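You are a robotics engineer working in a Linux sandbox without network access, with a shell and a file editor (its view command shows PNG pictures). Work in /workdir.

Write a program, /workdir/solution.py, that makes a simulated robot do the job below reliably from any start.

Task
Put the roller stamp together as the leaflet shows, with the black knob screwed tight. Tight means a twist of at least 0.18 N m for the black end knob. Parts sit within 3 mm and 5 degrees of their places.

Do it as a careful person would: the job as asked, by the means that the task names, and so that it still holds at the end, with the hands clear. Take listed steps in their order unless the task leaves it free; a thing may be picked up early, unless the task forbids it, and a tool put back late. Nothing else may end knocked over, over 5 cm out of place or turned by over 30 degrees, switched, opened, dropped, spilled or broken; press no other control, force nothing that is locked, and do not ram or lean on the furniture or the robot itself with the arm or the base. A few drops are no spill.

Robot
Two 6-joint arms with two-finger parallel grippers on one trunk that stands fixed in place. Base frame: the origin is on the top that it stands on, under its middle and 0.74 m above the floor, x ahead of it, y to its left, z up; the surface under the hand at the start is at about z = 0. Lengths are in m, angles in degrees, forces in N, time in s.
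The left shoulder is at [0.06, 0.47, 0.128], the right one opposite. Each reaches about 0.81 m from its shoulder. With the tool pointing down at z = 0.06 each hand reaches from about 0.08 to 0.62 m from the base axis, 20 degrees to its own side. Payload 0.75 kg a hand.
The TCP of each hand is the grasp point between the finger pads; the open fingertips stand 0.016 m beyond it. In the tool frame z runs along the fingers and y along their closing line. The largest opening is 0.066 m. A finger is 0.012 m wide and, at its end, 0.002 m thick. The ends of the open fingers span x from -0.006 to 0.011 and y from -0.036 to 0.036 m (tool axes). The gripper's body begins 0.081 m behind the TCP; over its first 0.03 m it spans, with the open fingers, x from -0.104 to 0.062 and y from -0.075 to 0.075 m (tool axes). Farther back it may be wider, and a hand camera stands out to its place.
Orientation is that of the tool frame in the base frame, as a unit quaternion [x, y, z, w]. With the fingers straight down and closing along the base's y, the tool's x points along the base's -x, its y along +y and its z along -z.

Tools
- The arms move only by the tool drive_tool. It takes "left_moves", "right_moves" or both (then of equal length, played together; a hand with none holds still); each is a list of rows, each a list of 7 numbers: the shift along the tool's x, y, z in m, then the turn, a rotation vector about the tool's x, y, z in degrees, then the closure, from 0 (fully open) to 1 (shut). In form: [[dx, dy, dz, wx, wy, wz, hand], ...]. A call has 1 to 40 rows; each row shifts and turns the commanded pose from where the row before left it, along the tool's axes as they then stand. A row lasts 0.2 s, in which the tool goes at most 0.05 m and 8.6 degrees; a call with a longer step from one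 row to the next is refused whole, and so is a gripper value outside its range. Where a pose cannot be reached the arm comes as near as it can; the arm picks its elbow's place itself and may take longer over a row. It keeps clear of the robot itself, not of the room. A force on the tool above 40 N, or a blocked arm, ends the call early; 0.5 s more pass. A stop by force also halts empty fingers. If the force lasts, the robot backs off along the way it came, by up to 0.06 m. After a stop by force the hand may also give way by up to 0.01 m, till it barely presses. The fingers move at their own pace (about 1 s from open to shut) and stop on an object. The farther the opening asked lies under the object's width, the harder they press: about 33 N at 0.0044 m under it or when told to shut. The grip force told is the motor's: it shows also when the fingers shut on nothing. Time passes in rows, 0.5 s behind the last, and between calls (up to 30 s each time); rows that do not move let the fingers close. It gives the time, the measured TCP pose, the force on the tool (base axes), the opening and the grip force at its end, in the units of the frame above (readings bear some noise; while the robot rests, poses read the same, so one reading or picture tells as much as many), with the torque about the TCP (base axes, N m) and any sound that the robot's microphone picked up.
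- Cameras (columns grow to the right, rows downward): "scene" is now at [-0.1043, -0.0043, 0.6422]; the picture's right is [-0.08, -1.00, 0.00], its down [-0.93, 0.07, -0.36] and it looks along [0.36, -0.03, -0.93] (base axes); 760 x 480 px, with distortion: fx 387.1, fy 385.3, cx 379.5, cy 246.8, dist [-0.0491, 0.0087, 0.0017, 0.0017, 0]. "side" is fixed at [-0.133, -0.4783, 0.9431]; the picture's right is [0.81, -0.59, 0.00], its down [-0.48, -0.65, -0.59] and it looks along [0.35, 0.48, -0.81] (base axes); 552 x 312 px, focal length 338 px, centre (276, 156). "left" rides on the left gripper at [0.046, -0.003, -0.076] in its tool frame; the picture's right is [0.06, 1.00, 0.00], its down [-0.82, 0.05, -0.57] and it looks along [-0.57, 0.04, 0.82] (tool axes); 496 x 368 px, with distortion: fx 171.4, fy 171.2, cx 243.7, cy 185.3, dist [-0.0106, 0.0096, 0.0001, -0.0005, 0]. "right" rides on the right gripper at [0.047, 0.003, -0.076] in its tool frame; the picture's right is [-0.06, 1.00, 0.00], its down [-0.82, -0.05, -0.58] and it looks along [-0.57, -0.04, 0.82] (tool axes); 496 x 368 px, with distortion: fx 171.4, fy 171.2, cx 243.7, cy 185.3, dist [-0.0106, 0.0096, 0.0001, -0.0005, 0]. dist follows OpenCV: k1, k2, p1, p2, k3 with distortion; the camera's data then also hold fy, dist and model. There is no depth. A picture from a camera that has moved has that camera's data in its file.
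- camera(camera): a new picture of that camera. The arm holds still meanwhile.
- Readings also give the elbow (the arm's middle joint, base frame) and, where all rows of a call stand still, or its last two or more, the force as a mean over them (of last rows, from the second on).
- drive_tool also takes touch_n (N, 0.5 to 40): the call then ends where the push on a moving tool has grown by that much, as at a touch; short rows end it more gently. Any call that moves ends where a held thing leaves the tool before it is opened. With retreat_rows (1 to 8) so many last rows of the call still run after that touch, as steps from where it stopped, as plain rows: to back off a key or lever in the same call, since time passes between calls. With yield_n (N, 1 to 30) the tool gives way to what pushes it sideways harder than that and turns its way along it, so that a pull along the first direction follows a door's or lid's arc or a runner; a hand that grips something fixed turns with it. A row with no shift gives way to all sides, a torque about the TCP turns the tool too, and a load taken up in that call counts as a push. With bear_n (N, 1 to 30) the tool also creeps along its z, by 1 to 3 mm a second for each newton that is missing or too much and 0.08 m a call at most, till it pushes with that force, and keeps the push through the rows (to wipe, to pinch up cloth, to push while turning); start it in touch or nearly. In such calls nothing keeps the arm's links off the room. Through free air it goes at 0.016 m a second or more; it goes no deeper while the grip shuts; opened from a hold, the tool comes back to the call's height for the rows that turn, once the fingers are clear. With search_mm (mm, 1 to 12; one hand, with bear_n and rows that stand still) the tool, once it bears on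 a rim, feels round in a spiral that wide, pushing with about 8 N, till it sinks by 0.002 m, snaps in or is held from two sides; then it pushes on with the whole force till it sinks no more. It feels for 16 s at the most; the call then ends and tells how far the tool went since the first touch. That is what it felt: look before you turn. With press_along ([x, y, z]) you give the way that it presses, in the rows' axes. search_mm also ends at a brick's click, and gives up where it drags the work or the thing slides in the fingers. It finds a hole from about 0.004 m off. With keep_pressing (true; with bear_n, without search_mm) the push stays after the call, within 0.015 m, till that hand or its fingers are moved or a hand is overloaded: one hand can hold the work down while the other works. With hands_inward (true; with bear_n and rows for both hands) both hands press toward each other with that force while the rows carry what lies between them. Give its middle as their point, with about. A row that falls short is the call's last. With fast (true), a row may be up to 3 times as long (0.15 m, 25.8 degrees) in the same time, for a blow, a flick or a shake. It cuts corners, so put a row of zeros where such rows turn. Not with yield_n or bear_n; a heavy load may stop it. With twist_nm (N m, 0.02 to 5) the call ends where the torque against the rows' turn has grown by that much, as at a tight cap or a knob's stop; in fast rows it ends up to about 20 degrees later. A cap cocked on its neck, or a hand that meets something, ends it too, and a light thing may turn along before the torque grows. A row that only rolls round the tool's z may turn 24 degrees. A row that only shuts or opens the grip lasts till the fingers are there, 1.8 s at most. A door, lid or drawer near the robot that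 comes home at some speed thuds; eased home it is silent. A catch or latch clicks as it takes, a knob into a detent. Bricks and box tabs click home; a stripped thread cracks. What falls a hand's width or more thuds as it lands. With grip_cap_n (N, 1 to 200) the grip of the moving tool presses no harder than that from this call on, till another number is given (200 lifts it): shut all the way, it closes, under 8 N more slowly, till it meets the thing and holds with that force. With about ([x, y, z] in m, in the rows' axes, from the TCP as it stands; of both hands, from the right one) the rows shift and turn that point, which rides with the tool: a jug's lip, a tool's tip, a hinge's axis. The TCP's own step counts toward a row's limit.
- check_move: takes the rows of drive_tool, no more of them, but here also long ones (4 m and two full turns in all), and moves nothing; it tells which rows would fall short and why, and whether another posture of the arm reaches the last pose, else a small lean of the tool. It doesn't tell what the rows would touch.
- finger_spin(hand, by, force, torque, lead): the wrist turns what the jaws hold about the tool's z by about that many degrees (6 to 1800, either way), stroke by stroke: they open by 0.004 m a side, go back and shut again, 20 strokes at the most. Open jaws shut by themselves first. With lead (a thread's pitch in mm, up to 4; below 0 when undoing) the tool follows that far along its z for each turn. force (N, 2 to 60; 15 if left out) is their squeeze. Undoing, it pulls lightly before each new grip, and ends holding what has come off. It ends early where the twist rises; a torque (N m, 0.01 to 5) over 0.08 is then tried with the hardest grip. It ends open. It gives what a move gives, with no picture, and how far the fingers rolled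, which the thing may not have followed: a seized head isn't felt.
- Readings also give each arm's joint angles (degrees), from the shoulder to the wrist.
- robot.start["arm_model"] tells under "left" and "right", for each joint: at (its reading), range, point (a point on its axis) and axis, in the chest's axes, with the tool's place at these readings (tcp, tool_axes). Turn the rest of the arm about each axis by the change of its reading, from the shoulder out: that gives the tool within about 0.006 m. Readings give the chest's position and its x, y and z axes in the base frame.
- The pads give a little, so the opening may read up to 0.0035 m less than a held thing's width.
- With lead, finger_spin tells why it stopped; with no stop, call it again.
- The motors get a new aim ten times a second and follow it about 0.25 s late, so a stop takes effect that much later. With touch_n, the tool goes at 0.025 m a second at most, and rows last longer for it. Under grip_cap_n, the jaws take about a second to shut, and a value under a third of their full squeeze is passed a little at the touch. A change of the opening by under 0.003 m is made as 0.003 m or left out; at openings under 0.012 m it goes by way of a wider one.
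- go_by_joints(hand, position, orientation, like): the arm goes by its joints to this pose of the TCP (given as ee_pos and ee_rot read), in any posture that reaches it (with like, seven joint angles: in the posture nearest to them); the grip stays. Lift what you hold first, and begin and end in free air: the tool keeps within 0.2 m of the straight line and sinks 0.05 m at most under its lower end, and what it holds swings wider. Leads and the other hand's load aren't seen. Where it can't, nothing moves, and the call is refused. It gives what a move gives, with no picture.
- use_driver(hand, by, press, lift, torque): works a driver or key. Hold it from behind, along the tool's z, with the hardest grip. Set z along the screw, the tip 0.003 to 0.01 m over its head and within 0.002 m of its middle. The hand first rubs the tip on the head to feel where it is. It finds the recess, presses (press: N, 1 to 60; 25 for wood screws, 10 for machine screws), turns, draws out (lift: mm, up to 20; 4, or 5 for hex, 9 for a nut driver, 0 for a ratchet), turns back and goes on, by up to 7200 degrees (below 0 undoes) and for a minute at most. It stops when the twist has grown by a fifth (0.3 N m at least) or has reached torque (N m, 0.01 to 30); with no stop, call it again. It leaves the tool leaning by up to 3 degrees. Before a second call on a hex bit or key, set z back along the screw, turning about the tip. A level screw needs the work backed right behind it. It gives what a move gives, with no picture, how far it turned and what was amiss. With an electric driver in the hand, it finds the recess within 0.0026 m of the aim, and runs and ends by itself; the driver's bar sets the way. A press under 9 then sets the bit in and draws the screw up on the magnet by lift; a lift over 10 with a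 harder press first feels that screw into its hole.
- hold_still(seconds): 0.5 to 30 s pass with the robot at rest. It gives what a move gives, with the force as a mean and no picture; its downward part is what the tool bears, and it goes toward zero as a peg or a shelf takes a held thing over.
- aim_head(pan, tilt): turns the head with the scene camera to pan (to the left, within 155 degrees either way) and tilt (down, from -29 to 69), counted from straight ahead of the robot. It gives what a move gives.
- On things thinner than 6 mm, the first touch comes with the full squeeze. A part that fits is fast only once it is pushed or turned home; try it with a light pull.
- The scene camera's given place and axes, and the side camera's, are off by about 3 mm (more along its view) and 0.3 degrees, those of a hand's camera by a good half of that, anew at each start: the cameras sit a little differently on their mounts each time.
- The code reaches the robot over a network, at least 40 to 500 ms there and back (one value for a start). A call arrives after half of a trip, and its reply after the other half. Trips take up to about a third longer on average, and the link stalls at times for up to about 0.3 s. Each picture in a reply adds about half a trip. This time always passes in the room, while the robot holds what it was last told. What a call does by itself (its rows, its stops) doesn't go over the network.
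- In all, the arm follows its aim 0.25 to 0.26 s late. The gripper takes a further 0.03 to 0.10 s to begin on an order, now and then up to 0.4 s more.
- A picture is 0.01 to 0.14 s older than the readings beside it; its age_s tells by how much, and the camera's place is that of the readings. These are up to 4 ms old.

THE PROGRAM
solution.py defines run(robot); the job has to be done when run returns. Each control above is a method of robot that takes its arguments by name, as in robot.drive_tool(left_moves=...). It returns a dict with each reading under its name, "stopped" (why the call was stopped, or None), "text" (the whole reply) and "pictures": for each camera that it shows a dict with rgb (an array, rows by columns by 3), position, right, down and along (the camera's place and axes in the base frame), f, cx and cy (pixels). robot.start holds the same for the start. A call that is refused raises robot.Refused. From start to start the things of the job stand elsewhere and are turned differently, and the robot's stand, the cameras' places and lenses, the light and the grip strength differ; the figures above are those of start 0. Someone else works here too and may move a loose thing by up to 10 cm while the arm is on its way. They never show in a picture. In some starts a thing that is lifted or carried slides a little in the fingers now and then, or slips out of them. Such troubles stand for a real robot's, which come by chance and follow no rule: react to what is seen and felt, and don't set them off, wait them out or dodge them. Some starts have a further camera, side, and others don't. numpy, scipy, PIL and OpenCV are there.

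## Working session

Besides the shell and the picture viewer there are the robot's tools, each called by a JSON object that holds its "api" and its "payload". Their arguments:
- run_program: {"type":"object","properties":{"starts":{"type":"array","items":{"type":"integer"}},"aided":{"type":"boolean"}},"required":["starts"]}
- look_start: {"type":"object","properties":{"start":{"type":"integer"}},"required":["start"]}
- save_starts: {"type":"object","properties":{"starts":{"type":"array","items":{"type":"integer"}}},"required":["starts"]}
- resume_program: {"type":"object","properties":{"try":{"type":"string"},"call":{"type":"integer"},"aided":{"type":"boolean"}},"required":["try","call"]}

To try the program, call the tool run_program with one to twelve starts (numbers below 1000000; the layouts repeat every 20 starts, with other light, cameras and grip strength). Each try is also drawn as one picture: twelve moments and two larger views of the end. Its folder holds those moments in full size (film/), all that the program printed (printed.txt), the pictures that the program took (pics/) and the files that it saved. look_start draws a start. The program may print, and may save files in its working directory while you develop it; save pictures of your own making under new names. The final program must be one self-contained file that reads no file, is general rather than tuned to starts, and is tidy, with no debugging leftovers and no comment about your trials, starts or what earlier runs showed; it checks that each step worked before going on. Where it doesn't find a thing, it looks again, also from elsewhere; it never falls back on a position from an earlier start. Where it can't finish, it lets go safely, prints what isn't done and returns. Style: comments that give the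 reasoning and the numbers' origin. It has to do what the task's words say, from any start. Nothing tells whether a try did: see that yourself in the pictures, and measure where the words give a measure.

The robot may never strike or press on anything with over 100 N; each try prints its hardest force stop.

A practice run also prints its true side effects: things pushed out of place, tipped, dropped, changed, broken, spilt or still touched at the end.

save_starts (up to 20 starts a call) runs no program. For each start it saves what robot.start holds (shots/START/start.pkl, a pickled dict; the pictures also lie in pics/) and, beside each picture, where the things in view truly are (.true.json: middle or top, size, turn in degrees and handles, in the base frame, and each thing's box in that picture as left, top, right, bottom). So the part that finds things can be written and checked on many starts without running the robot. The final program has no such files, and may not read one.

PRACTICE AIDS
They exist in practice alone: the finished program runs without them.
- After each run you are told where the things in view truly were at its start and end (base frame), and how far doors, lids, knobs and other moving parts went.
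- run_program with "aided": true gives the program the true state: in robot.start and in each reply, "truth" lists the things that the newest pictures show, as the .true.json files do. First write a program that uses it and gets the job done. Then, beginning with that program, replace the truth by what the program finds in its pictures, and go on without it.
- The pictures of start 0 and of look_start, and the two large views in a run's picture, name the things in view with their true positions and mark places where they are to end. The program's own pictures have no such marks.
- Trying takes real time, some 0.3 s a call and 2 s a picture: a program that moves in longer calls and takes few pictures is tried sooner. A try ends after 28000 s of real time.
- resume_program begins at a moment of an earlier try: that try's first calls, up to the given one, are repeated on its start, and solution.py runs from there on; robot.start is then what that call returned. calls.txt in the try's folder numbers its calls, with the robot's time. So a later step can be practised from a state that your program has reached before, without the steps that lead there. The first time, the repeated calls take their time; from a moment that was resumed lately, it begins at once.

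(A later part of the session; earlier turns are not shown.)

```bash
cd /workdir; ls; ls src dev; wc -l src/*.py dev/*.py; cat src/a_geom.py src/b_view.py
```

```text
dev
pics
runs
shots
solution.py
src
start0
tmp
dev:
backl.py
build.py
col.py
dbg.py
e1.py
e2.py
e3.py
e4.py
fing.py
fing2.py
fitbody.py
fitkin.py
fitplay.py
kin.py
lag.py
lay.py
lib0.py
lib1.py
mont.py
mv.py
off.py
pre.py
r1.py
r2.py
r3.py
t1.py
t2.py
t3.py
t4.py
t5.py
t6.py
t7.py
t8.py
vis0.py

src:
a_geom.py
b_view.py
c_arm.py
d_things.py
e_job.py
    78 src/a_geom.py
   248 src/b_view.py
   221 src/c_arm.py
   223 src/d_things.py
   337 src/e_job.py
    37 dev/backl.py
    17 dev/build.py
    22 dev/col.py
    14 dev/dbg.py
    37 dev/e1.py
    51 dev/e2.py
    45 dev/e3.py
    22 dev/e4.py
    19 dev/fing.py
    60 dev/fing2.py
    85 dev/fitbody.py
    61 dev/fitkin.py
    25 dev/fitplay.py
    29 dev/kin.py
    16 dev/lag.py
    24 dev/lay.py
    31 dev/lib0.py
    77 dev/lib1.py
    18 dev/mont.py
     6 dev/mv.py
    42 dev/off.py
    44 dev/pre.py
    13 dev/r1.py
    23 dev/r2.py
    29 dev/r3.py
    10 dev/t1.py
    35 dev/t2.py
     6 dev/t3.py
    62 dev/t4.py
    22 dev/t5.py
    53 dev/t6.py
    30 dev/t7.py
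    12 dev/t8.py
    76 dev/vis0.py
  2260 total
import copy

import cv2
import numpy as np
from scipy import ndimage
from scipy.optimize import least_squares
from scipy.spatial.transform import Rotation

MM = 0.001
DEG = np.pi / 180
X, Y, Z = np.eye(3)
inv = np.linalg.inv
norm = np.linalg.norm


# ---------------------------------------------------------------- geometry

def unit(v):
    return v / np.maximum(norm(v, axis=-1, keepdims=True), 1e-12)


def pose(rotation=np.eye(3), place=(0, 0, 0)):
    matrix = np.eye(4)
    matrix[:3, :3], matrix[:3, 3] = rotation, place
    return matrix


def shift(vector):
    return pose(place=vector)


def turn(vector):
    """Rotation matrix of a rotation vector."""
    return cv2.Rodrigues(np.asarray(vector, float))[0]


def turn_vector(rotation):
    return Rotation.from_matrix(rotation).as_rotvec()


def turn_onto(a, b):
    """The smallest rotation that takes direction a to direction b."""
    return turn(unit(np.cross(a, b)) * angle_between(a, b))


def angle_between(a, b):
    return np.arctan2(norm(np.cross(a, b)), np.dot(a, b))


def heading(direction):
    return np.arctan2(direction[1], direction[0])


def wrapped(angle):
    return (angle + np.pi) % (2 * np.pi) - np.pi


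def apply(matrix, points):
    return np.asarray(points) @ matrix[:3, :3].T + matrix[:3, 3]


def moved(matrix, step):
    """The pose shifted by step[:3] and turned about its own origin by step[3:], both in base axes."""
    return pose(turn(step[3:6]) @ matrix[:3, :3], matrix[:3, 3] + step[:3])


def gap(start, end):
    """The step that moved() needs to get from one pose to another."""
    return np.r_[end[:3, 3] - start[:3, 3], turn_vector(end[:3, :3] @ start[:3, :3].T)]


def upright(place, yaw=0.0):
    return pose(turn(Z * yaw), place)


def pointing_down(camera_side, lean=0.0):
    """Tool axes with the fingers down and the camera toward a heading; lean swings the tips to the camera's side."""
    return turn(Z * camera_side) @ np.diag([1.0, -1.0, -1.0]) @ turn(Y * lean)


# ---------------------------------------------------------------- pictures

def tint(red, green, blue, spread, palest=0.55):
    """A test for a material by its share of each colour, which shadows leave alone and gloss only pales."""
    hue = np.array([red, green, blue], np.float32) - 1 / 3

    def likeness(rgb):
        off = (rgb + 0.01) / (rgb.sum(-1, keepdims=True) + 0.03) - 1 / 3
        depth = np.clip(off @ hue / max(hue @ hue, 1e-9), palest, 1.4)
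        return np.exp(-0.5 * ((off - depth[..., None] * hue) ** 2).sum(-1) / spread ** 2)
    return likeness


def ramp(value, zero, one):
    return np.clip((value - zero) / (one - zero), 0, 1)


# Colours as measured with the table set to (1, 1, 1).
TEAL = tint(0.15, 0.41, 0.44, 0.035, 0.65)
YELLOW = tint(0.47, 0.39, 0.14, 0.025, 0.75)
PINK = tint(0.43, 0.24, 0.33, 0.022, 0.65)
RED = tint(0.57, 0.24, 0.19, 0.025, 0.45)
FELT = tint(0.297, 0.359, 0.344, 0.014, 0.9)
WOOD = tint(0.39, 0.345, 0.265, 0.015, 0.7)
GREY = tint(1 / 3, 1 / 3, 1 / 3, 0.025)


def WHITE(rgb):
    return GREY(rgb) * ramp(rgb.min(-1), 0.15, 0.5)


def BLACK(rgb):
    return ramp(rgb.max(-1), 0.48, 0.28)


class View:
    """A picture in the table's white, with the camera's lens and pose."""

    def __init__(self, picture):
        rgb = picture["rgb"].astype(np.float32)
        sample = rgb[::4, ::4].reshape(-1, 3)
        pale = sample.min(1)
        self.rgb = rgb / np.median(sample[pale >= np.percentile(pale, 80)], axis=0).astype(np.float32)
        axes = np.array([picture["right"], picture["down"], picture["along"]]).T
        self.pose = pose(Rotation.from_matrix(axes).as_matrix(), picture["position"])
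        self.lens = np.array([[picture["f"], 0, picture["cx"]],
                              [0, picture.get("fy", picture["f"]), picture["cy"]], [0, 0, 1.0]])
        self.bend = np.array(picture.get("dist", np.zeros(5)), float)
        self.covered = np.zeros(rgb.shape[:2], np.uint8)

    @property
    def eye(self):
        return self.pose[:3, 3]

    def pixels(self, points):
        """Where points of the base frame show; those far outside the field of view land off the picture."""
        local = (np.asarray(points) - self.eye) @ self.pose[:3, :3]
        depth = np.maximum(local[..., 2], 1e-4)
        x, y = np.clip(local[..., 0] / depth, -2.5, 2.5), np.clip(local[..., 1] / depth, -2.5, 2.5)
        k1, k2, p1, p2, k3 = self.bend
        r2 = np.minimum(x * x + y * y, 3.5)
        scale = 1 + r2 * (k1 + r2 * (k2 + r2 * k3))
        bent = np.stack([x * scale + 2 * p1 * x * y + p2 * (r2 + 2 * x * x),
                         y * scale + 2 * p2 * x * y + p1 * (r2 + 2 * y * y)], -1)
        return bent * np.diag(self.lens)[:2] + self.lens[:2, 2]

    def colours(self, pixels):
        """Colours at a 2-D array of pixel places."""
        return cv2.remap(self.rgb, pixels.astype(np.float32), None, cv2.INTER_LINEAR, borderMode=cv2.BORDER_REPLICATE)

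    def shows(self, pixels):
        """Which pixel places lie in the picture and not behind something known."""
        height, width = self.covered.shape
        column, row = np.round(pixels[..., 0]).astype(int), np.round(pixels[..., 1]).astype(int)
        inside = (column > 2) & (column < width - 3) & (row > 2) & (row < height - 3)
        return inside & (self.covered[np.clip(row, 0, height - 1), np.clip(column, 0, width - 1)] == 0)

    def paint(self, mask, points, margin=0):
        """Marks the convex hull of the points in a mask of the picture's size."""
        hull = cv2.convexHull(np.round(self.pixels(points) * 16).astype(np.int32))
        cv2.fillConvexPoly(mask, hull, 1, shift=4)
        if margin:
            cv2.polylines(mask, [hull], True, 1, 2 * margin, shift=4)
        return mask


# ---------------------------------------------------------------- outlines and their fit

def beyond(a, b):
    """Signed distance from the quadrant in which a and b are both negative."""
    return np.hypot(np.maximum(a, 0), np.maximum(b, 0)) + np.minimum(np.maximum(a, b), 0)


class Prism:
    """An upright solid over a rectangle with rounded corners; a circle is the limiting case. Sizes in mm."""

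    def __init__(self, back, front, half_width, radii, bottom, top, bevel=0.0, pitch=1.5):
        corners = [(front - radii[1], 1, radii[1]), (back + radii[0], 1, radii[0]),
                   (back + radii[0], -1, radii[0]), (front - radii[1], -1, radii[1])]
        angles = np.linspace(0, 90 * DEG, 25) + np.arange(4)[:, None] * 90 * DEG
        path = np.concatenate([x + 1j * side * (half_width - radius) + (radius - bevel) * np.exp(1j * arc)
                               for (x, side, radius), arc in zip(corners, angles)])
        path, angles = np.r_[path, path[0]], np.r_[angles.ravel(), 360 * DEG]
        length = np.r_[0, np.cumsum(np.abs(np.diff(path)))]
        marks = np.linspace(0, length[-1], max(20, int(length[-1] / pitch)), endpoint=False)
        path, angles = np.interp(marks, length, path), np.interp(marks, length, angles)
        self.rim = np.c_[path.real, path.imag, 0 * marks] * MM
        self.outward = np.c_[np.cos(angles), np.sin(angles), 0 * marks]
        self.bottom, self.top, self.bevel = (bottom + bevel) * MM, (top - bevel) * MM, bevel * MM
        self.corners = np.vstack([self.rim + self.outward * self.bevel + Z * z * MM for z in (bottom, top)])
        self.middle = np.array([back + front, 0, bottom + top]) * MM / 2
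        self.half, self.radii = np.array([front - back, 2 * half_width, top - bottom]) * MM / 2, np.array(radii) * MM

    def distance(self, points):
        """How far the points are from the solid; below zero inside it."""
        points = points - self.middle
        radius = np.where(points[..., 0] < 0, *self.radii)
        x, y, above = np.moveaxis(np.abs(points) - self.half, -1, 0)
        beside = beyond(x + radius, y + radius) - radius
        return beyond(beside, above)

    def edges(self, eye, kinds):
        """Points on the edges seen from the eye, and for each the direction out of the solid, across the sight line.

        Kinds: 'far' and 'near' halves of the top's rim, the 'foot', and the two 'flanks' of the silhouette.
        """
        facing = ((eye - self.rim) * self.outward).sum(1) > 0
        along = np.cross(Z, self.outward)
        above, below = eye[2] > self.top, eye[2] < self.bottom
        top, foot = self.rim + Z * self.top, self.rim + Z * self.bottom
        flanks = np.flatnonzero(facing != np.roll(facing, 1))
        heights = np.arange(self.bottom + MM, self.top - 0.5 * MM, 1.5 * MM)
        lines = {"far": (top[facing != above], along[facing != above] * (1 if above else -1)),
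                 "near": (top[facing & above], along[facing & above]),
                 "foot": (foot[facing != below], along[facing != below] * (-1 if below else 1)),
                 "flanks": ((self.rim[flanks, None] + Z * heights[:, None]).reshape(-1, 3),
                            np.repeat(np.where(facing[flanks], -1, 1), len(heights))[:, None] * Z)}
        points, tangents = (np.vstack([lines[kind][i] for kind in kinds]) for i in (0, 1))
        across = unit(np.cross(tangents, eye - points))
        return points + across * self.bevel, across

    def blocks(self, eye, points):
        """Which sight lines from the eye through the points meet the solid."""
        rays = points - eye
        normals = np.vstack([self.outward, Z, -Z])
        room = np.r_[((self.rim - eye) * self.outward).sum(1), self.top - eye[2], eye[2] - self.bottom] + self.bevel
        speed = rays @ normals.T
        with np.errstate(divide="ignore", invalid="ignore"):
            at = room / speed
        return np.where(speed < 0, at, 0).max(1) < np.where(speed > 0, at, np.inf).min(1)


def cylinder(radius, bottom, top, x=0.0):
    return Prism(x - radius, x + radius, radius, (radius, radius), bottom, top)


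TOP = ("far", "near")
SILHOUETTE = ("far", "foot", "flanks")


def joined(*pieces):
    return tuple(np.vstack(column) for column in zip(*pieces))


def hollow(piece):
    """An outline with its material on the other side: a hole, or a pin in front of the material."""
    return piece[0], -piece[1]


def clear_of(piece, eye, *solids):
    keep = ~np.any([solid.blocks(eye, piece[0] + piece[1] * 0.5 * MM) for solid in solids], axis=0)
    return piece[0][keep], piece[1][keep]


def match_edges(view, shape, placed, reach, slide=(0.0, 0.0)):
    """Seeks the picture's edge across each visible point of an outline, up to reach pixels away.

    An edge is a peak of the colour gradient that has the shape's material just inside it.
    Returns the points (base frame), their outward directions scaled to pixels per metre, the search
    directions in the picture, the offsets found (pixels) and the edges' strengths (0 to 1).
    """
    points, across = shape.outline(apply(inv(placed), view.eye))
    points, across = apply(placed, points), across @ placed[:3, :3].T
    pixels = view.pixels(points)
    stretch = (view.pixels(points + across * 1e-5) - pixels) / 1e-5
    pixels += slide
    seen = view.shows(pixels) | shape.in_hand
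    points, across, pixels, stretch = points[seen], across[seen], pixels[seen], stretch[seen]
    way = unit(stretch)
    if not seen.any():
        return points, across, way, np.zeros(0), np.zeros(0)
    steps = np.arange(-reach - 3, reach + 3.01, 0.25)
    colours = view.colours(pixels[:, None] + steps[:, None] * way[:, None])
    slope = 4 * norm(ndimage.gaussian_filter1d(colours, 2.5, axis=1, order=1, mode="nearest"), axis=2)
    before, here, after = slope[:, 11:-13], slope[:, 12:-12], slope[:, 13:-11]
    strength = here / (here + 0.08) * shape.material(colours[:, 4:-20]) * ((here >= before) & (here > after))
    best = np.arange(len(points)), np.argmax(strength * np.exp(-0.5 * (steps[12:-12] / reach) ** 2), axis=1)
    summit = 0.5 * (before - after)[best] / np.minimum((before - 2 * here + after)[best], -1e-6)
    offsets = steps[12:-12][best[1]] + 0.25 * np.clip(summit, -0.5, 0.5)
    return points, across * norm(stretch, axis=1)[:, None], way, offsets, strength[best]


class Fit:
    """The pose at which a shape's outline lies on the edges in one or more views.

    prior is the expected pose and spread its uncertainty (x, y, z, and turns about them). The last view
    is the reference; each earlier one may slide by about a pixel, the error left in its camera's pose.
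    """

    def __init__(self, views, shape, prior, spread, reaches=(8, 5, 3, 2, 1.5), start=None):
        self.pose = prior if start is None else start
        extras = np.zeros((len(views), 3))
        # Per view: the slide, and a blur's outward push on all edges (pixels).
        stiffness = np.tile([1 / 1.0, 1 / 1.0, 1 / 0.2], (len(views), 1))
        stiffness[-1, :2] = 1e3
        stiffness = np.r_[1 / np.asarray(spread), stiffness.ravel()]
        for reach in reaches:
            self.matches = [match_edges(view, shape, self.pose, reach, extra[:2]) for view, extra in zip(views, extras)]
            rows = []
            for i, (points, across, way, offsets, strength) in enumerate(self.matches):
                own = np.zeros((len(points), len(views), 3))
                own[:, i] = np.c_[way, np.ones(len(points))]
                rows.append(np.c_[across, np.cross(points - self.pose[:3, 3], across),
                                  own.reshape(len(points), extras.size), offsets - extras[i, 2], strength])
            rows = np.vstack(rows)
            slopes, offsets, strength = rows[:, :-2], rows[:, -2], rows[:, -1]
            state = np.r_[gap(prior, self.pose), extras.ravel()]
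            step = np.zeros(len(state))
            for scale in reach * np.array([0.7, 0.5, 0.35, 0.25, 0.25]):
                # Neighbouring points err together, so each counts as good to twice the scale only.
                weights = strength / (1 + ((offsets - slopes @ step) / scale) ** 2) ** 2 / (2 * scale) ** 2
                normal = slopes.T @ (slopes * weights[:, None]) + np.diag(stiffness ** 2)
                step = np.linalg.solve(normal, slopes.T @ (weights * offsets) - stiffness ** 2 * state)
            self.pose = moved(self.pose, step)
            extras += step[6:].reshape(-1, 3)
        self.count = len(offsets)
        self.extras = extras
        self.score = np.sum(strength * np.exp(-0.5 * ((offsets - slopes @ step) / 0.5) ** 2)) / max(self.count, 30)
        self.spread = np.sqrt(np.diag(inv(normal))[:6])


class Shape:
    """What a thing looks like: its outline as seen from an eye in its own frame, and its material."""

    def __init__(self, outline, material, in_hand=False):
        self.outline, self.material, self.in_hand = outline, material, in_hand
```

```bash
cd /workdir; cat src/c_arm.py; cat dev/pre.py dev/build.py
```

```text
# ---------------------------------------------------------------- the arm

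OPEN = 66 * MM                  # the largest opening
TIP = 16.3 * MM                 # the fingertips' ends along the tool's z
PAD = 3 * MM                    # the middle of a fingertip along the tool's x


def finger_lines(width, side):
    """Three straight edges of a finger that its camera sees, as pairs of ends in the tool frame."""
    ends = np.array([[[-20.0, 5.1, -35.0], [-2.7, 0.3, 13.0]],
                     [[0.0, 0.0, 16.3], [5.5, 0.0, 16.3]],
                     [[8.3, 5.5, 13.0], [13.7, 15.2, -12.0]]]) * MM
    return (ends + Y * width / 2) * [1, side, 1]


def fingers_shape(width):
    def outline(eye):
        pieces = []
        for side in (1, -1):
            for (start, end), count in zip(finger_lines(width, side), (25, 10, 20)):
                points = np.linspace(start, end, count)
                pieces.append((points, unit(np.cross((start - end) * side, eye - points))))
        return joined(*pieces)
    return Shape(outline, BLACK)


def hand_points(width):
    """Points all over the hand in the tool frame: the tapered fingers, then rail, bracket, camera and wrist."""
    points = [(x, side * (y + width / MM / 2), TIP / MM - depth)
              for depth in (0, 4, 9, 15, 22, 30, 40, 52, 66) for side in (1, -1)
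              for x in np.linspace(-2 - 0.37 * depth, 8 + 0.25 * depth, 3) for y in (0.1 * depth, 3 + 0.42 * depth)]
    points += [(x, side * y, z) for side in (1, -1)
               for x, y, z in ((22, 75, -81), (-22, 75, -81), (22, 75, -111), (-22, 75, -111), (0, 0, -81), (22, 35, -81),
                               (-22, 35, -81), (-104, 38, -83), (-104, 0, -83), (-120, 38, -125), (-120, 0, -125),
                               (-65, 38, -105), (62, 12, -80), (48, 12, -72), (40, 40, -200), (-40, 40, -200))]
    return np.array(points) * MM


class Arm:
    """One arm. Poses here are true ones: the motors' readings corrected by what the hand's camera has shown."""

    JOINTS = [0, 1, 3, 4, 5, 6]         # the third of the seven readings is a dummy

    def __init__(self, robot, side):
        self.robot, self.side = robot, side
        start = robot.start
        model = start["arm_model"][side]
        chest = pose(np.array(start["chest axes"]).T, start["chest position"])
        self.zero = np.array(model["at"])[self.JOINTS] * DEG
        self.limits = np.array(model["range"])[self.JOINTS].T * DEG
        self.points = apply(chest, np.array(model["point"])[self.JOINTS])
        self.axes = unit(np.array(model["axis"])[self.JOINTS] @ chest[:3, :3].T)
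        self.rest = chest @ pose(Rotation.from_matrix(np.array(model["tool_axes"]).T).as_matrix(), model["tcp"])
        self.base = self.points[0] * [1, 1, 0]
        self.offset, self.sag = np.zeros(6), np.zeros(6)
        # Friction leaves each joint this far behind its command; lag is where in that play it now stands.
        self.play = np.array([0.25, 0.55, 0.38, 0.15, 0.1, 0.25]) * DEG
        self.centre = np.zeros(6)
        self.closure = 0.0
        self.mount = None               # the camera's pose in the tool frame
        self.boards = None              # where this arm finds the boards
        self.load = None                # the thing in the hand, and its pose in the tool frame
        self.grip = None
        self.read(start)
        self.command = self.joints
        self.told_mount = inv(self.chain(self.joints)[0]) @ View(start["pictures"][side]).pose

    def chain(self, joints):
        """The tool's pose at these joint angles, and its Jacobian."""
        rotation, place, axes, points = np.eye(3), np.zeros(3), [], []
        for axis, point, angle in zip(self.axes, self.points, joints - self.zero):
            axes.append(rotation @ axis)
            points.append(rotation @ point + place)
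            rotation = rotation @ turn(axis * angle)
            place = points[-1] - rotation @ point
        tool = pose(rotation, place) @ self.rest
        return tool, np.c_[np.cross(axes, tool[:3, 3] - np.array(points)), axes].T

    def true_pose(self, joints):
        """Each joint is off by a constant, and bends with the lever that gravity has on it."""
        return self.chain(joints + self.offset + self.sag * self.chain(joints)[1][2])

    def read(self, reply):
        """Takes in a reply. The joints read to 0.1 degrees only, so the finer TCP reading sharpens them."""
        self.reply = reply
        self.width = reply[self.side + "_gripper_width"]
        joints = np.array(reply[self.side + "_joint angles"])[self.JOINTS] * DEG
        told = pose(Rotation.from_quat(reply[self.side + "_ee_rot"]).as_matrix(), reply[self.side + "_ee_pos"])
        tool, jacobian = self.chain(joints)
        trust = np.repeat([10.0, 0.7], 3)
        self.joints = joints + np.linalg.lstsq(np.vstack([jacobian * trust[:, None], np.eye(6)]),
                                               np.r_[gap(tool, told) * trust, np.zeros(6)], rcond=None)[0]

    @property
    def pose(self):
        return self.true_pose(self.joints)[0]

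    def solve(self, goal, joints=None):
        """Joint angles for a pose, elbow up and a little inside the joints' ranges, or None."""
        if joints is None:
            joints = self.zero.copy()
            joints[0] += wrapped(heading(goal[:3, 3] - 0.2 * goal[:3, 2] - self.base)
                                 - heading(self.rest[:3, 3] - self.base)) * self.axes[0, 2]
            tool = self.chain(joints)[0]
            joints[5] += turn_vector(tool[:3, :3].T @ turn_onto(goal[:3, 2], tool[:3, 2]) @ goal[:3, :3])[2]
        for _ in range(25):
            tool, jacobian = self.true_pose(joints)
            error = gap(tool, goal)
            if np.abs(error).max() < 2e-5:
                joints = wrapped(joints)
                inside = np.all(joints > self.limits[0] + 2 * DEG) and np.all(joints < self.limits[1] - 2 * DEG)
                return joints if inside else None
            step = np.linalg.solve(jacobian.T @ jacobian + 1e-5 * np.eye(6), jacobian.T @ error)
            joints = joints + step / max(1, np.abs(step).max() / 0.4)
        return None

    def drive(self, rows, **options):
        """Sends rows of six numbers, with the present closure."""
        rows = [[float(value) for value in (*row, self.closure)] for row in rows]
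        for first in range(0, len(rows), 40):
            self.read(self.robot.drive_tool(**{self.side + "_moves": rows[first:first + 40]}, **options))
            if self.reply["stopped"]:
                break
        return self.reply["stopped"]

    def path(self, first, goal, stride):
        """Joint angles along a straight way to the goal, or None if it's out of reach."""
        start, last = self.true_pose(first)[0][:3, 3], self.solve(goal)
        if last is None:
            return None
        count = int(max(norm(goal[:3, 3] - start) / stride, np.abs(last - first).max() / (6 * DEG))) + 1
        stations = []
        for share in np.linspace(0, 1, count + 1)[1:]:
            # The orientation follows the joints' own way, so the wrist never turns through its stop.
            between = first + share * (last - first)
            joints = self.solve(pose(self.true_pose(between)[0][:3, :3], start + share * (goal[:3, 3] - start)), between)
            stations.append(between if joints is None else joints)
        return stations

    def move(self, goal, stride=30 * MM, **options):
        """One straight move, with each joint's command led by its play. Returns why it was stopped, if it was."""
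        first, rows = self.joints, []
        stations = self.path(first, goal, stride)
        if stations is None:
            raise Trouble(f"the {self.side} hand can't reach {np.round(goal[:3, 3], 3)}")
        lead = np.clip(self.command - first - self.centre, -self.play, self.play)
        for before, joints in zip([first] + stations, stations):
            lead = np.clip(lead + 20 * (joints - before), -self.play, self.play)
            command = joints + self.centre + lead
            step = inv(self.chain(self.command)[0]) @ self.chain(command)[0]
            self.command = command
            spin = turn_vector(step[:3, :3])
            parts = int(max(norm(step[:3, 3]) / (49 * MM), norm(spin) / (8.5 * DEG))) + 1
            rows += [[*(turn(-spin * i / parts) @ step[:3, 3] / parts), *(spin / parts / DEG)] for i in range(parts)]
        stopped = self.drive(rows, **options)
        LOG.append(dict(side=self.side, first=first, last=stations[-1], q=self.joints, cmd=self.command, centre=self.centre, play=self.play, lead=lead, err=gap(goal, self.pose), n=len(rows), F=self.reply[self.side + "_ft_force"], M=self.reply[self.side + "_torque"], t=self.reply["time"]))  # dev
        if stopped:
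            self.command = self.joints + self.centre
        return stopped

    def go(self, goal, within=2 * MM, **options):
        """Moves in free air until the tool is that near to the goal."""
        for _ in range(5):
            stopped = self.move(goal, **options)
            if stopped:
                raise Trouble(f"the {self.side} hand was stopped: {stopped}")
            error = gap(goal, self.pose)
            if norm(error[:3]) < within and norm(error[3:]) < within / (80 * MM):
                break

    def set_fingers(self, width, **options):
        self.closure = float(np.clip(1 - width / OPEN, 0, 1))
        self.drive([np.zeros(6)] * 2, **options)

    def look(self):
        """A picture of the hand's camera, at its true pose and with the fingers marked as covering it."""
        reply = self.robot.camera(camera=self.side)
        note_truth(reply)  # dev
        view = View(reply["pictures"][self.side])
        # The arm creeps a little even at rest; the camera's told pose says where it has got to.
        tool, jacobian = self.chain(self.joints)
        self.joints = self.joints + np.linalg.solve(jacobian, gap(tool, view.pose @ inv(self.told_mount)))
        if self.mount is None:
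            # The camera sits a millimetre or two off its told place; the fingers in its picture show how.
            view.pose = self.told_mount
            fingers = Fit([view], fingers_shape(self.width), np.eye(4), [2 * MM] * 3 + [0.2 * DEG] * 3,
                          (12, 8, 5, 3, 2, 1.5))
            self.mount = inv(fingers.pose) @ view.pose
        view.pose, view.joints, view.tool = self.pose @ self.mount, self.joints, self.pose
        for side in (1, -1):
            root = np.array([[-25, 8, -50], [25, 20, -35], [30, 30, -40], [0, 60, -60]]) * MM + Y * self.width / 2
            tip = np.array([[7.7, 0, 16.3]]) * MM + Y * self.width / 2
            corners = np.vstack([finger_lines(self.width, side).reshape(-1, 3), np.vstack([root, tip]) * [1, side, 1]])
            view.paint(view.covered, apply(self.pose, corners), 3)
        return view

    def calibrate(self, sightings, boards):
        """Fits the joints' offsets and sag, and the boards' places, to edges of the boards seen from many postures.

        A sighting holds the joints, a board's index, points on that board and the planes through the camera's
        eye on which they were seen (normals in camera axes).
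        """
        spread = np.r_[[1 * DEG] * 3, [3 * DEG] * 3, [0.7 * DEG] * 6, np.tile([2.5 * MM, 2.5 * MM, 0.5 * DEG], len(boards))]

        def residuals(scaled):
            values = scaled * spread
            self.offset, self.sag = values[:6], values[6:12]
            placed = [moved(board, np.r_[x, y, 0, 0, 0, yaw]) for board, (x, y, yaw) in zip(boards, values[12:].reshape(-1, 3))]
            self.boards = placed
            misses = [(unit(apply(inv(self.true_pose(joints)[0] @ self.mount) @ placed[index], points)) * normals).sum(1)
                      for joints, index, points, normals in sightings]
            return np.r_[np.concatenate(misses) / (0.3 * DEG), scaled]

        best = least_squares(residuals, np.zeros(len(spread)), loss="soft_l1", max_nfev=12)
        return np.median(np.abs(residuals(best.x)[:-len(spread)])) * 0.3 * DEG


class Trouble(Exception):
    """A step didn't work."""
import pickle, time, os
LOG=[];DEBUG={'truth':{},'n':0,'ims':[],'rec':[]}
np.set_printoptions(precision=2, suppress=True, linewidth=200)
def say(*a): print(*a)
def mmdeg(v): return np.asarray(v)/np.r_[[MM]*3,[DEG]*3]
def note_truth(reply):
    DEBUG['n']+=1
    T={}
    for t in reply.get('truth',[]) or []: T.setdefault(t['name'],[]).append(t)
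    DEBUG['truth'].update(T)
def overlay(view,shape,T,size=70,k=3,centre=None,text=None):
    P,a=shape.outline(apply(inv(T),view.eye)); px=view.pixels(apply(T,P))
    c=np.round((px.min(0)+px.max(0))/2 if centre is None else centre).astype(int)
    im=np.clip(view.rgb*200,0,255).astype(np.uint8)[:,:,::-1]
    M=np.array([[k,0,k*(size-c[0])],[0,k,k*(size-c[1])]],float)
    im=cv2.warpAffine(im,M,(int(2*size*k),int(2*size*k)),flags=cv2.INTER_CUBIC)
    for p,s in zip(px,view.shows(px)|shape.in_hand):
        cv2.circle(im,tuple(np.clip(np.round((p*k+M[:,2])*16),-1e6,1e6).astype(int).tolist()),12,(255,60,0) if s else (0,0,255),-1,cv2.LINE_AA,4)
    if text: cv2.putText(im,text,(3,14),0,0.42,(255,0,255),1)
    return im
def show(tag,view,shape,fit,before=None,extra=None):
    name=getattr(shape,'name','');i=len(DEBUG['ims']);T=fit.pose
    o=f'  [{i}] {tag} {name} score {fit.score:.2f} n {fit.count} at {T[:3,3]/MM} tilt {angle_between(T[:3,2],Z)/DEG:.1f}'
    key=[k for k in DEBUG['truth'] if name and k.endswith(name.split()[-1]) and (not name.endswith('wheel') or k.startswith(name[:4]))]
    if key:
        def c(t): return np.array(t['centre']) if name!='body' else np.r_[t['centre'][:2],0]+0.047*turn(Z*t['yaw']*DEG)@X
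        t=min(DEBUG['truth'][key[0]],key=lambda t:norm(T[:3,3]-c(t)))
        o+=f" | err {(T[:3,3]-c(t))/MM} true tilt {t.get('tilt',0)}"
        if name in('body','side plate'): o+=f" yaw err {wrapped(2*(heading(T[:3,0])-t['yaw']*DEG))/2/DEG:.1f}"
    if before is not None: o+=f' | moved {mmdeg(gap(before,T))}'
    if extra is not None: o+=f' | {np.round(extra,2)}'
    print(o)
    big=name=='body' or name=='side plate' or np.ptp(view.pixels(apply(T,shape.outline(apply(inv(T),view.eye))[0])),axis=0).max()>100
    DEBUG['ims'].append(overlay(view,shape,T,*((120,1.25) if big else (60,2.5)),text=f'{i} {tag} {name} {fit.score:.2f}'))
    if KEEP:
        d=dict(view.__dict__);d['rgb']=view.rgb.astype(np.float16);DEBUG['rec'].append((i,tag,name,d,T,before))
KEEP=False
def dump():
    ims=DEBUG['ims']
    for p in range(0,len(ims),24):
        part=ims[p:p+24];M=np.zeros((300*((len(part)+5)//6),1800,3),np.uint8)
        for k,im in enumerate(part): M[k//6*300:k//6*300+300,k%6*300:k%6*300+300]=im
        cv2.imwrite(f'fits{p//24}.jpg',M,[1,90])
    pickle.dump((LOG,DEBUG['rec']),open('log.pkl','wb'))
import sys,glob,re
mode=sys.argv[1] if len(sys.argv)>1 else 'dev'
F=sorted(glob.glob('/workdir/src/*.py'))
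s=[open(f).read() for f in F]
if mode=='final':
    t=''.join(l for l in ''.join(s).splitlines(True) if not l.rstrip().endswith('# dev'))
else:
    t=s[0]+open('/workdir/dev/pre.py').read()+''.join(s[1:])
    for m in sys.argv[2:]: t+='\n'+open(m).read()
    t+='''
_run=run
def run(robot):
    try: _run(robot)
    finally: dump()
'''
compile(t,'solution.py','exec')
open('/workdir/solution.py','w').write(t)
```

```bash
cd /workdir; cat src/d_things.py
```

```text
# ---------------------------------------------------------------- the things (sizes in mm, measured in pictures)

# The body's frame: origin on the table under the axle, x from the block toward the axle.
BLOCK = Prism(-112.3, -34.0, 18.2, (8.3, 4.7), 0, 56.8, bevel=1.0, pitch=2.0)
TONGUE = Prism(-60, 18, 18, (2, 17), 0, 4, pitch=3.0)
AXLE = cylinder(5.5, 4, 57)
STUD = cylinder(2.65, 57, 72)
PIN = cylinder(2.2, 57, 63.7, x=-57.0)
STACK = cylinder(24, 4, 57)             # the room that the wheels take up

BOARD = Prism(-90, 90, 90, (0.01, 0.01), 0, 9, pitch=10.0)
FELT_SQUARE = Prism(-86, 86, 86, (0.01, 0.01), 0, 9, pitch=5.0)
BOARD_SHAPE = Shape(lambda eye: FELT_SQUARE.edges(eye, TOP), FELT)
RIB = Prism(32, 77, 4, (0.01, 0.01), 9, 17, pitch=4.0)      # one board has two, 32 mm to either side of its middle

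# What the hands have to keep off, with a margin.
TABLE = Prism(-1000, 1000, 1000, (1, 1), -100, 0, pitch=500)
POST = cylinder(65, 0, 700)
ARM_BASE = cylinder(110, 0, 200)
LEAFLET = Prism(-20, 200, 230, (1, 1), -100, 330, pitch=50)
LEAFLET_LEAN = 26 * DEG


class Thing(Shape):
    """A loose thing. Its frame's z is its axis and solids give its bulk.

    The fingers close along its y on a width, at the point waist, with their ends that much (reach) past it.
    """

    def __init__(self, name, outline, material, solids, width, reach, waist=(0, 0, 0), is_round=True):
        super().__init__(outline, material)
        self.name, self.solids, self.is_round = name, solids, is_round
        self.width, self.reach, self.waist = width * MM, reach * MM, np.array(waist) * MM
        self.corners = np.vstack([solid.corners for solid in solids])
        self.half_height = self.corners[:, 2].max()
        self.reversible = len(solids) == 1
        self.pose = None
        self.seat = None                # where it belongs in the body's frame


def either_face(outline):
    """Extends an outline of a top face to a thing that looks the same from below."""
    def mirrored(eye):
        mirror = np.array([1, 1, 1 if eye[2] > 0 else -1])
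        return tuple(column * mirror for column in outline(eye * mirror))
    return mirrored


def make_body():
    def outline(eye):
        return joined(clear_of(BLOCK.edges(eye, ("far", "flanks")), eye, TONGUE), hollow(PIN.edges(eye, ("far",))))
    return Thing("body", outline, RED, [BLOCK, TONGUE, AXLE, STUD], 36.4, 10, (-66, 0, 42), is_round=False)


def make_ring(name, material, radius, thickness):
    rim, bore = (cylinder(r, -thickness / 2, thickness / 2) for r in (radius, 6.2))
    outline = either_face(lambda eye: joined(rim.edges(eye, TOP), hollow(bore.edges(eye, TOP))))
    return Thing(name, outline, material, [rim], 2 * radius, thickness / 2 - 2)


def make_plate():
    slab = Prism(-44, 44, 15.9, (1, 1), -2.5, 2.5, bevel=0.8)
    holes = [cylinder(3.6, -2.5, 2.1, x) for x in (-28.7, 28.7)]
    outline = either_face(lambda eye: joined(slab.edges(eye, ("far",)), *(hollow(hole.edges(eye, TOP)) for hole in holes)))
    return Thing("side plate", outline, RED, [slab], 31.8, 1.5, is_round=False)


def make_knob():
    disc, hub, bore = cylinder(12.9, -2.2, 8), cylinder(7.4, -8, -2.2), cylinder(3.0, -8, 8)
    mouth = either_face(lambda eye: hollow(bore.edges(eye, TOP)))

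    def outline(eye):
        return joined(clear_of(disc.edges(eye, SILHOUETTE), eye, hub), clear_of(hub.edges(eye, SILHOUETTE), eye, disc), mouth(eye))
    return Thing("knob", outline, BLACK, [disc, hub], 25.8, 7.5, (0, 0, 2.9))


# ---------------------------------------------------------------- finding things from above

CELL = 1.5 * MM
GRID = np.stack(np.meshgrid(np.arange(-0.06, 0.62, CELL), np.arange(-0.62, 0.62, CELL), [0.0], indexing="ij"), -1)[:, :, 0]


def cells(points):
    """(column, row) in the grid under these points."""
    return (np.asarray(points)[..., 1::-1] - GRID[0, 0, 1::-1]) / CELL


def around(place, radius):
    return norm(GRID[..., :2] - place[:2], axis=-1) < radius


def from_above(view, height):
    """The picture laid onto the grid at that height, and where it has anything to show."""
    pixels = view.pixels(GRID + Z * height)
    return view.colours(pixels), view.shows(pixels)


def stencil(outline_points):
    """A kernel that takes the mean over a convex outline round the origin."""
    size = int(np.abs(outline_points[:, :2]).max() / CELL) + 8
    hull = cv2.convexHull(np.round((outline_points[:, 1::-1] / CELL + size) * 16).astype(np.int32))
    return cv2.fillConvexPoly(np.zeros((2 * size + 1,) * 2, np.float32), hull, 1.0, shift=4)


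def blob_score(likeness, mask, border=0.5):
    """How fully the material fills the mask at each place, less a share of how much of it lies just outside."""
    outside = cv2.dilate(mask, np.ones((11, 11))) - cv2.dilate(mask, np.ones((5, 5)))
    return cv2.filter2D(likeness.astype(np.float32), -1, mask / mask.sum() - border * outside / outside.sum())


def peaks(score, least, count, apart):
    """The best places of a score map, as (row, column)."""
    score, found = score.copy(), []
    while len(found) < count and score.max() > least:
        row, column = np.unravel_index(np.argmax(score), score.shape)
        found.append((row, column))
        cv2.circle(score, (int(column), int(row)), int(apart / CELL), 0, -1)
    return found


def find_boards(view):
    """The two felt-covered boards, the left one first."""
    rgb, seen = from_above(view, BOARD.top)
    felt = (cv2.blur(FELT(cv2.blur(rgb, (3, 3))) * (rgb.max(-1) > 0.25) * seen, (3, 3)) > 0.5).astype(np.uint8)
    _, labels, stats, _ = cv2.connectedComponentsWithStats(felt)
    boards = []
    for label in 1 + np.argsort(-stats[1:, cv2.CC_STAT_AREA])[:4]:
        centre, size, angle = cv2.minAreaRect((GRID[labels == label][:, :2] / MM).astype(np.float32))
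        if 150 < min(size) and max(size) < 200:
            guess = upright(np.r_[centre, 0] * MM, wrapped(4 * angle * DEG) / 4)
            boards.append(Fit([view], BOARD_SHAPE, guess, [10 * MM, 10 * MM, 0.1 * MM, 1e-3, 1e-3, 5 * DEG], (5, 3, 2, 1.5)).pose)
    return sorted(boards[:2], key=lambda board: -board[1, 3])


def find_ribs(view, boards):
    """The board that has the ribs and their two poses on it: the side of a board that shows most bare wood there."""
    crest = np.linspace(36 * MM, 73 * MM, 20)[:, None] * X + RIB.top * Z
    sides = [(index, [upright((0, 0, 0), quarter * 90 * DEG) @ shift(Y * y * MM) for y in (32, -32)])
             for index in range(len(boards)) for quarter in range(4)]
    return max(sides, key=lambda side: WOOD(view.colours(view.pixels([apply(boards[side[0]] @ rib, crest) for rib in side[1]]))).sum())


def find_leaflet(view):
    """The middle of the leaflet's foot, with x pointing under the leaflet.

    Its bottom row has a red drawing larger than any real part; the foot is the long edge from shadow
    to white a few centimetres in front of that.
    """
    rgb, seen = from_above(view, 0.0)
    _, _, stats, centres = cv2.connectedComponentsWithStats(((RED(rgb) > 0.5) & seen & (GRID[..., 0] > 0.28)).astype(np.uint8))
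    wide = [i for i in range(1, len(stats)) if stats[i, cv2.CC_STAT_WIDTH] * CELL > 0.14 and stats[i, cv2.CC_STAT_AREA] * CELL ** 2 > 0.006]
    if not wide:
        return None
    drawing = GRID[tuple(np.round(centres[wide[0]][::-1]).astype(int))]
    rise = np.clip(ndimage.gaussian_filter(rgb.min(-1), 1.5, order=(1, 0)), -0.02, 0.02)
    feet = [upright(drawing, yaw * DEG) @ shift([-ahead, 0.1, 0])
            for yaw in np.arange(-15, 15.1, 1.0) for ahead in np.arange(0.05, 0.10, CELL)]
    line = np.linspace(-0.19, 0.19, 100)[:, None] * Y
    return max(feet, key=lambda foot: ndimage.map_coordinates(rise, cells(apply(foot, line)).T[::-1], order=1).sum())


def find_body(view, body, ground):
    """The upright body's pose: its silhouette is tried on the red patches, turned every way."""
    height = 30 * MM
    rgb, seen = from_above(view, height)
    red = RED(rgb) * seen * ground
    best, found = 0.55, None
    for row, column in peaks(cv2.GaussianBlur(red.astype(np.float32), (0, 0), 12), 0.3, 2, 50 * MM):
        window = np.s_[max(row - 90, 0):row + 90, max(column - 90, 0):column + 90]
        for yaw in np.arange(0, 360, 6) * DEG:
            trial = upright(GRID[row, column], yaw) @ shift(X * 60 * MM)
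            mask = np.zeros((201, 201), np.float32)
            for solid in (BLOCK, TONGUE):
                rays = apply(trial, solid.corners) - view.eye
                shadow = view.eye + rays * (height - view.eye[2]) / rays[:, 2:]
                hull = cv2.convexHull(np.round((cells(shadow) - [column, row] + 100) * 16).astype(np.int32))
                cv2.fillConvexPoly(mask, hull, 1.0, shift=4)
            score = blob_score(red[window], mask)
            if score.max() > best:
                at = np.unravel_index(np.argmax(score), score.shape)
                best, found = score.max(), shift(GRID[window][at] - GRID[row, column]) @ trial
    if found is None:
        return None
    return Fit([view], body, found, [4 * MM, 4 * MM, 0.1 * MM, 1e-3, 1e-3, 4 * DEG], (3, 2, 1.5)).pose


def find_part(view, part, ground):
    """Places on that ground where the part seems to lie, the likeliest first."""
    height = 17 * MM
    rgb, seen = from_above(view, height)
    rim, yaws = part.solids[0].corners, np.zeros(1) if part.is_round else np.arange(0, 180, 7.5) * DEG
    if part.material is WHITE:
        # A white ring hardly stands out from the table, but its dark hole with white all round does.
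        pale = rgb.min(-1) * GREY(rgb)
        ring = [np.roll(pale, np.round(10 * MM / CELL * np.array([np.cos(a), np.sin(a)])).astype(int), (0, 1))
                for a in np.arange(12) * 30 * DEG]
        scores = [2 * (np.sort(ring, axis=0)[1:6].mean(0) - cv2.blur(rgb.max(-1), (3, 3))) + 0.25]
    else:
        likeness = part.material(rgb) * seen
        scores = [blob_score(likeness, stencil(0.9 * rim @ turn(Z * yaw).T), 0.8) for yaw in yaws]
    best = np.max(scores, axis=0) * seen * ground
    found = peaks(best, 0.4, 3, 0.9 * np.ptp(rim[:, 0]))
    say("   find", part.name, [(round(float(best[at]), 2), (GRID[at][:2] / MM).round().tolist()) for at in found])  # dev
    return [upright(GRID[at] + Z * (height - part.half_height / 2), yaws[np.argmax([score[at] for score in scores])]) for at in found]


def measure(views, part, guess):
    """The best fit of a part that lies near the guess: flat, tilted over an edge, on its side or upside down."""
    tilts = [(0, 1), (25, 6), (55, 6), (90, 8), (180, 1)] if part.is_round else [(0, 1), (18, 6)]
    yaw = turn(Z * heading(guess[:3, 0]))
    starts = [guess[:3, :3]] + [turn(turn(Z * way) @ X * tilt * DEG) @ yaw
                                for tilt, count in tilts for way in np.arange(count) * 2 * np.pi / count]
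    spread = [8 * MM] * 3 + [25 * DEG] * 3
    fit = max((Fit(views, part, pose(start, guess[:3, 3]), spread) for start in starts), key=lambda fit: fit.score)
    if part.reversible and fit.pose[2, 2] < 0:
        fit.pose = fit.pose @ pose(turn(X * np.pi))
    if part.is_round:
        # With the frame's y level, a grip across it takes a tilted part at equal heights.
        axis = fit.pose[:3, 2]
        fit.pose[:3, :3] = turn(Z * heading(axis)) @ turn(Y * angle_between(axis, Z))
    return fit
```

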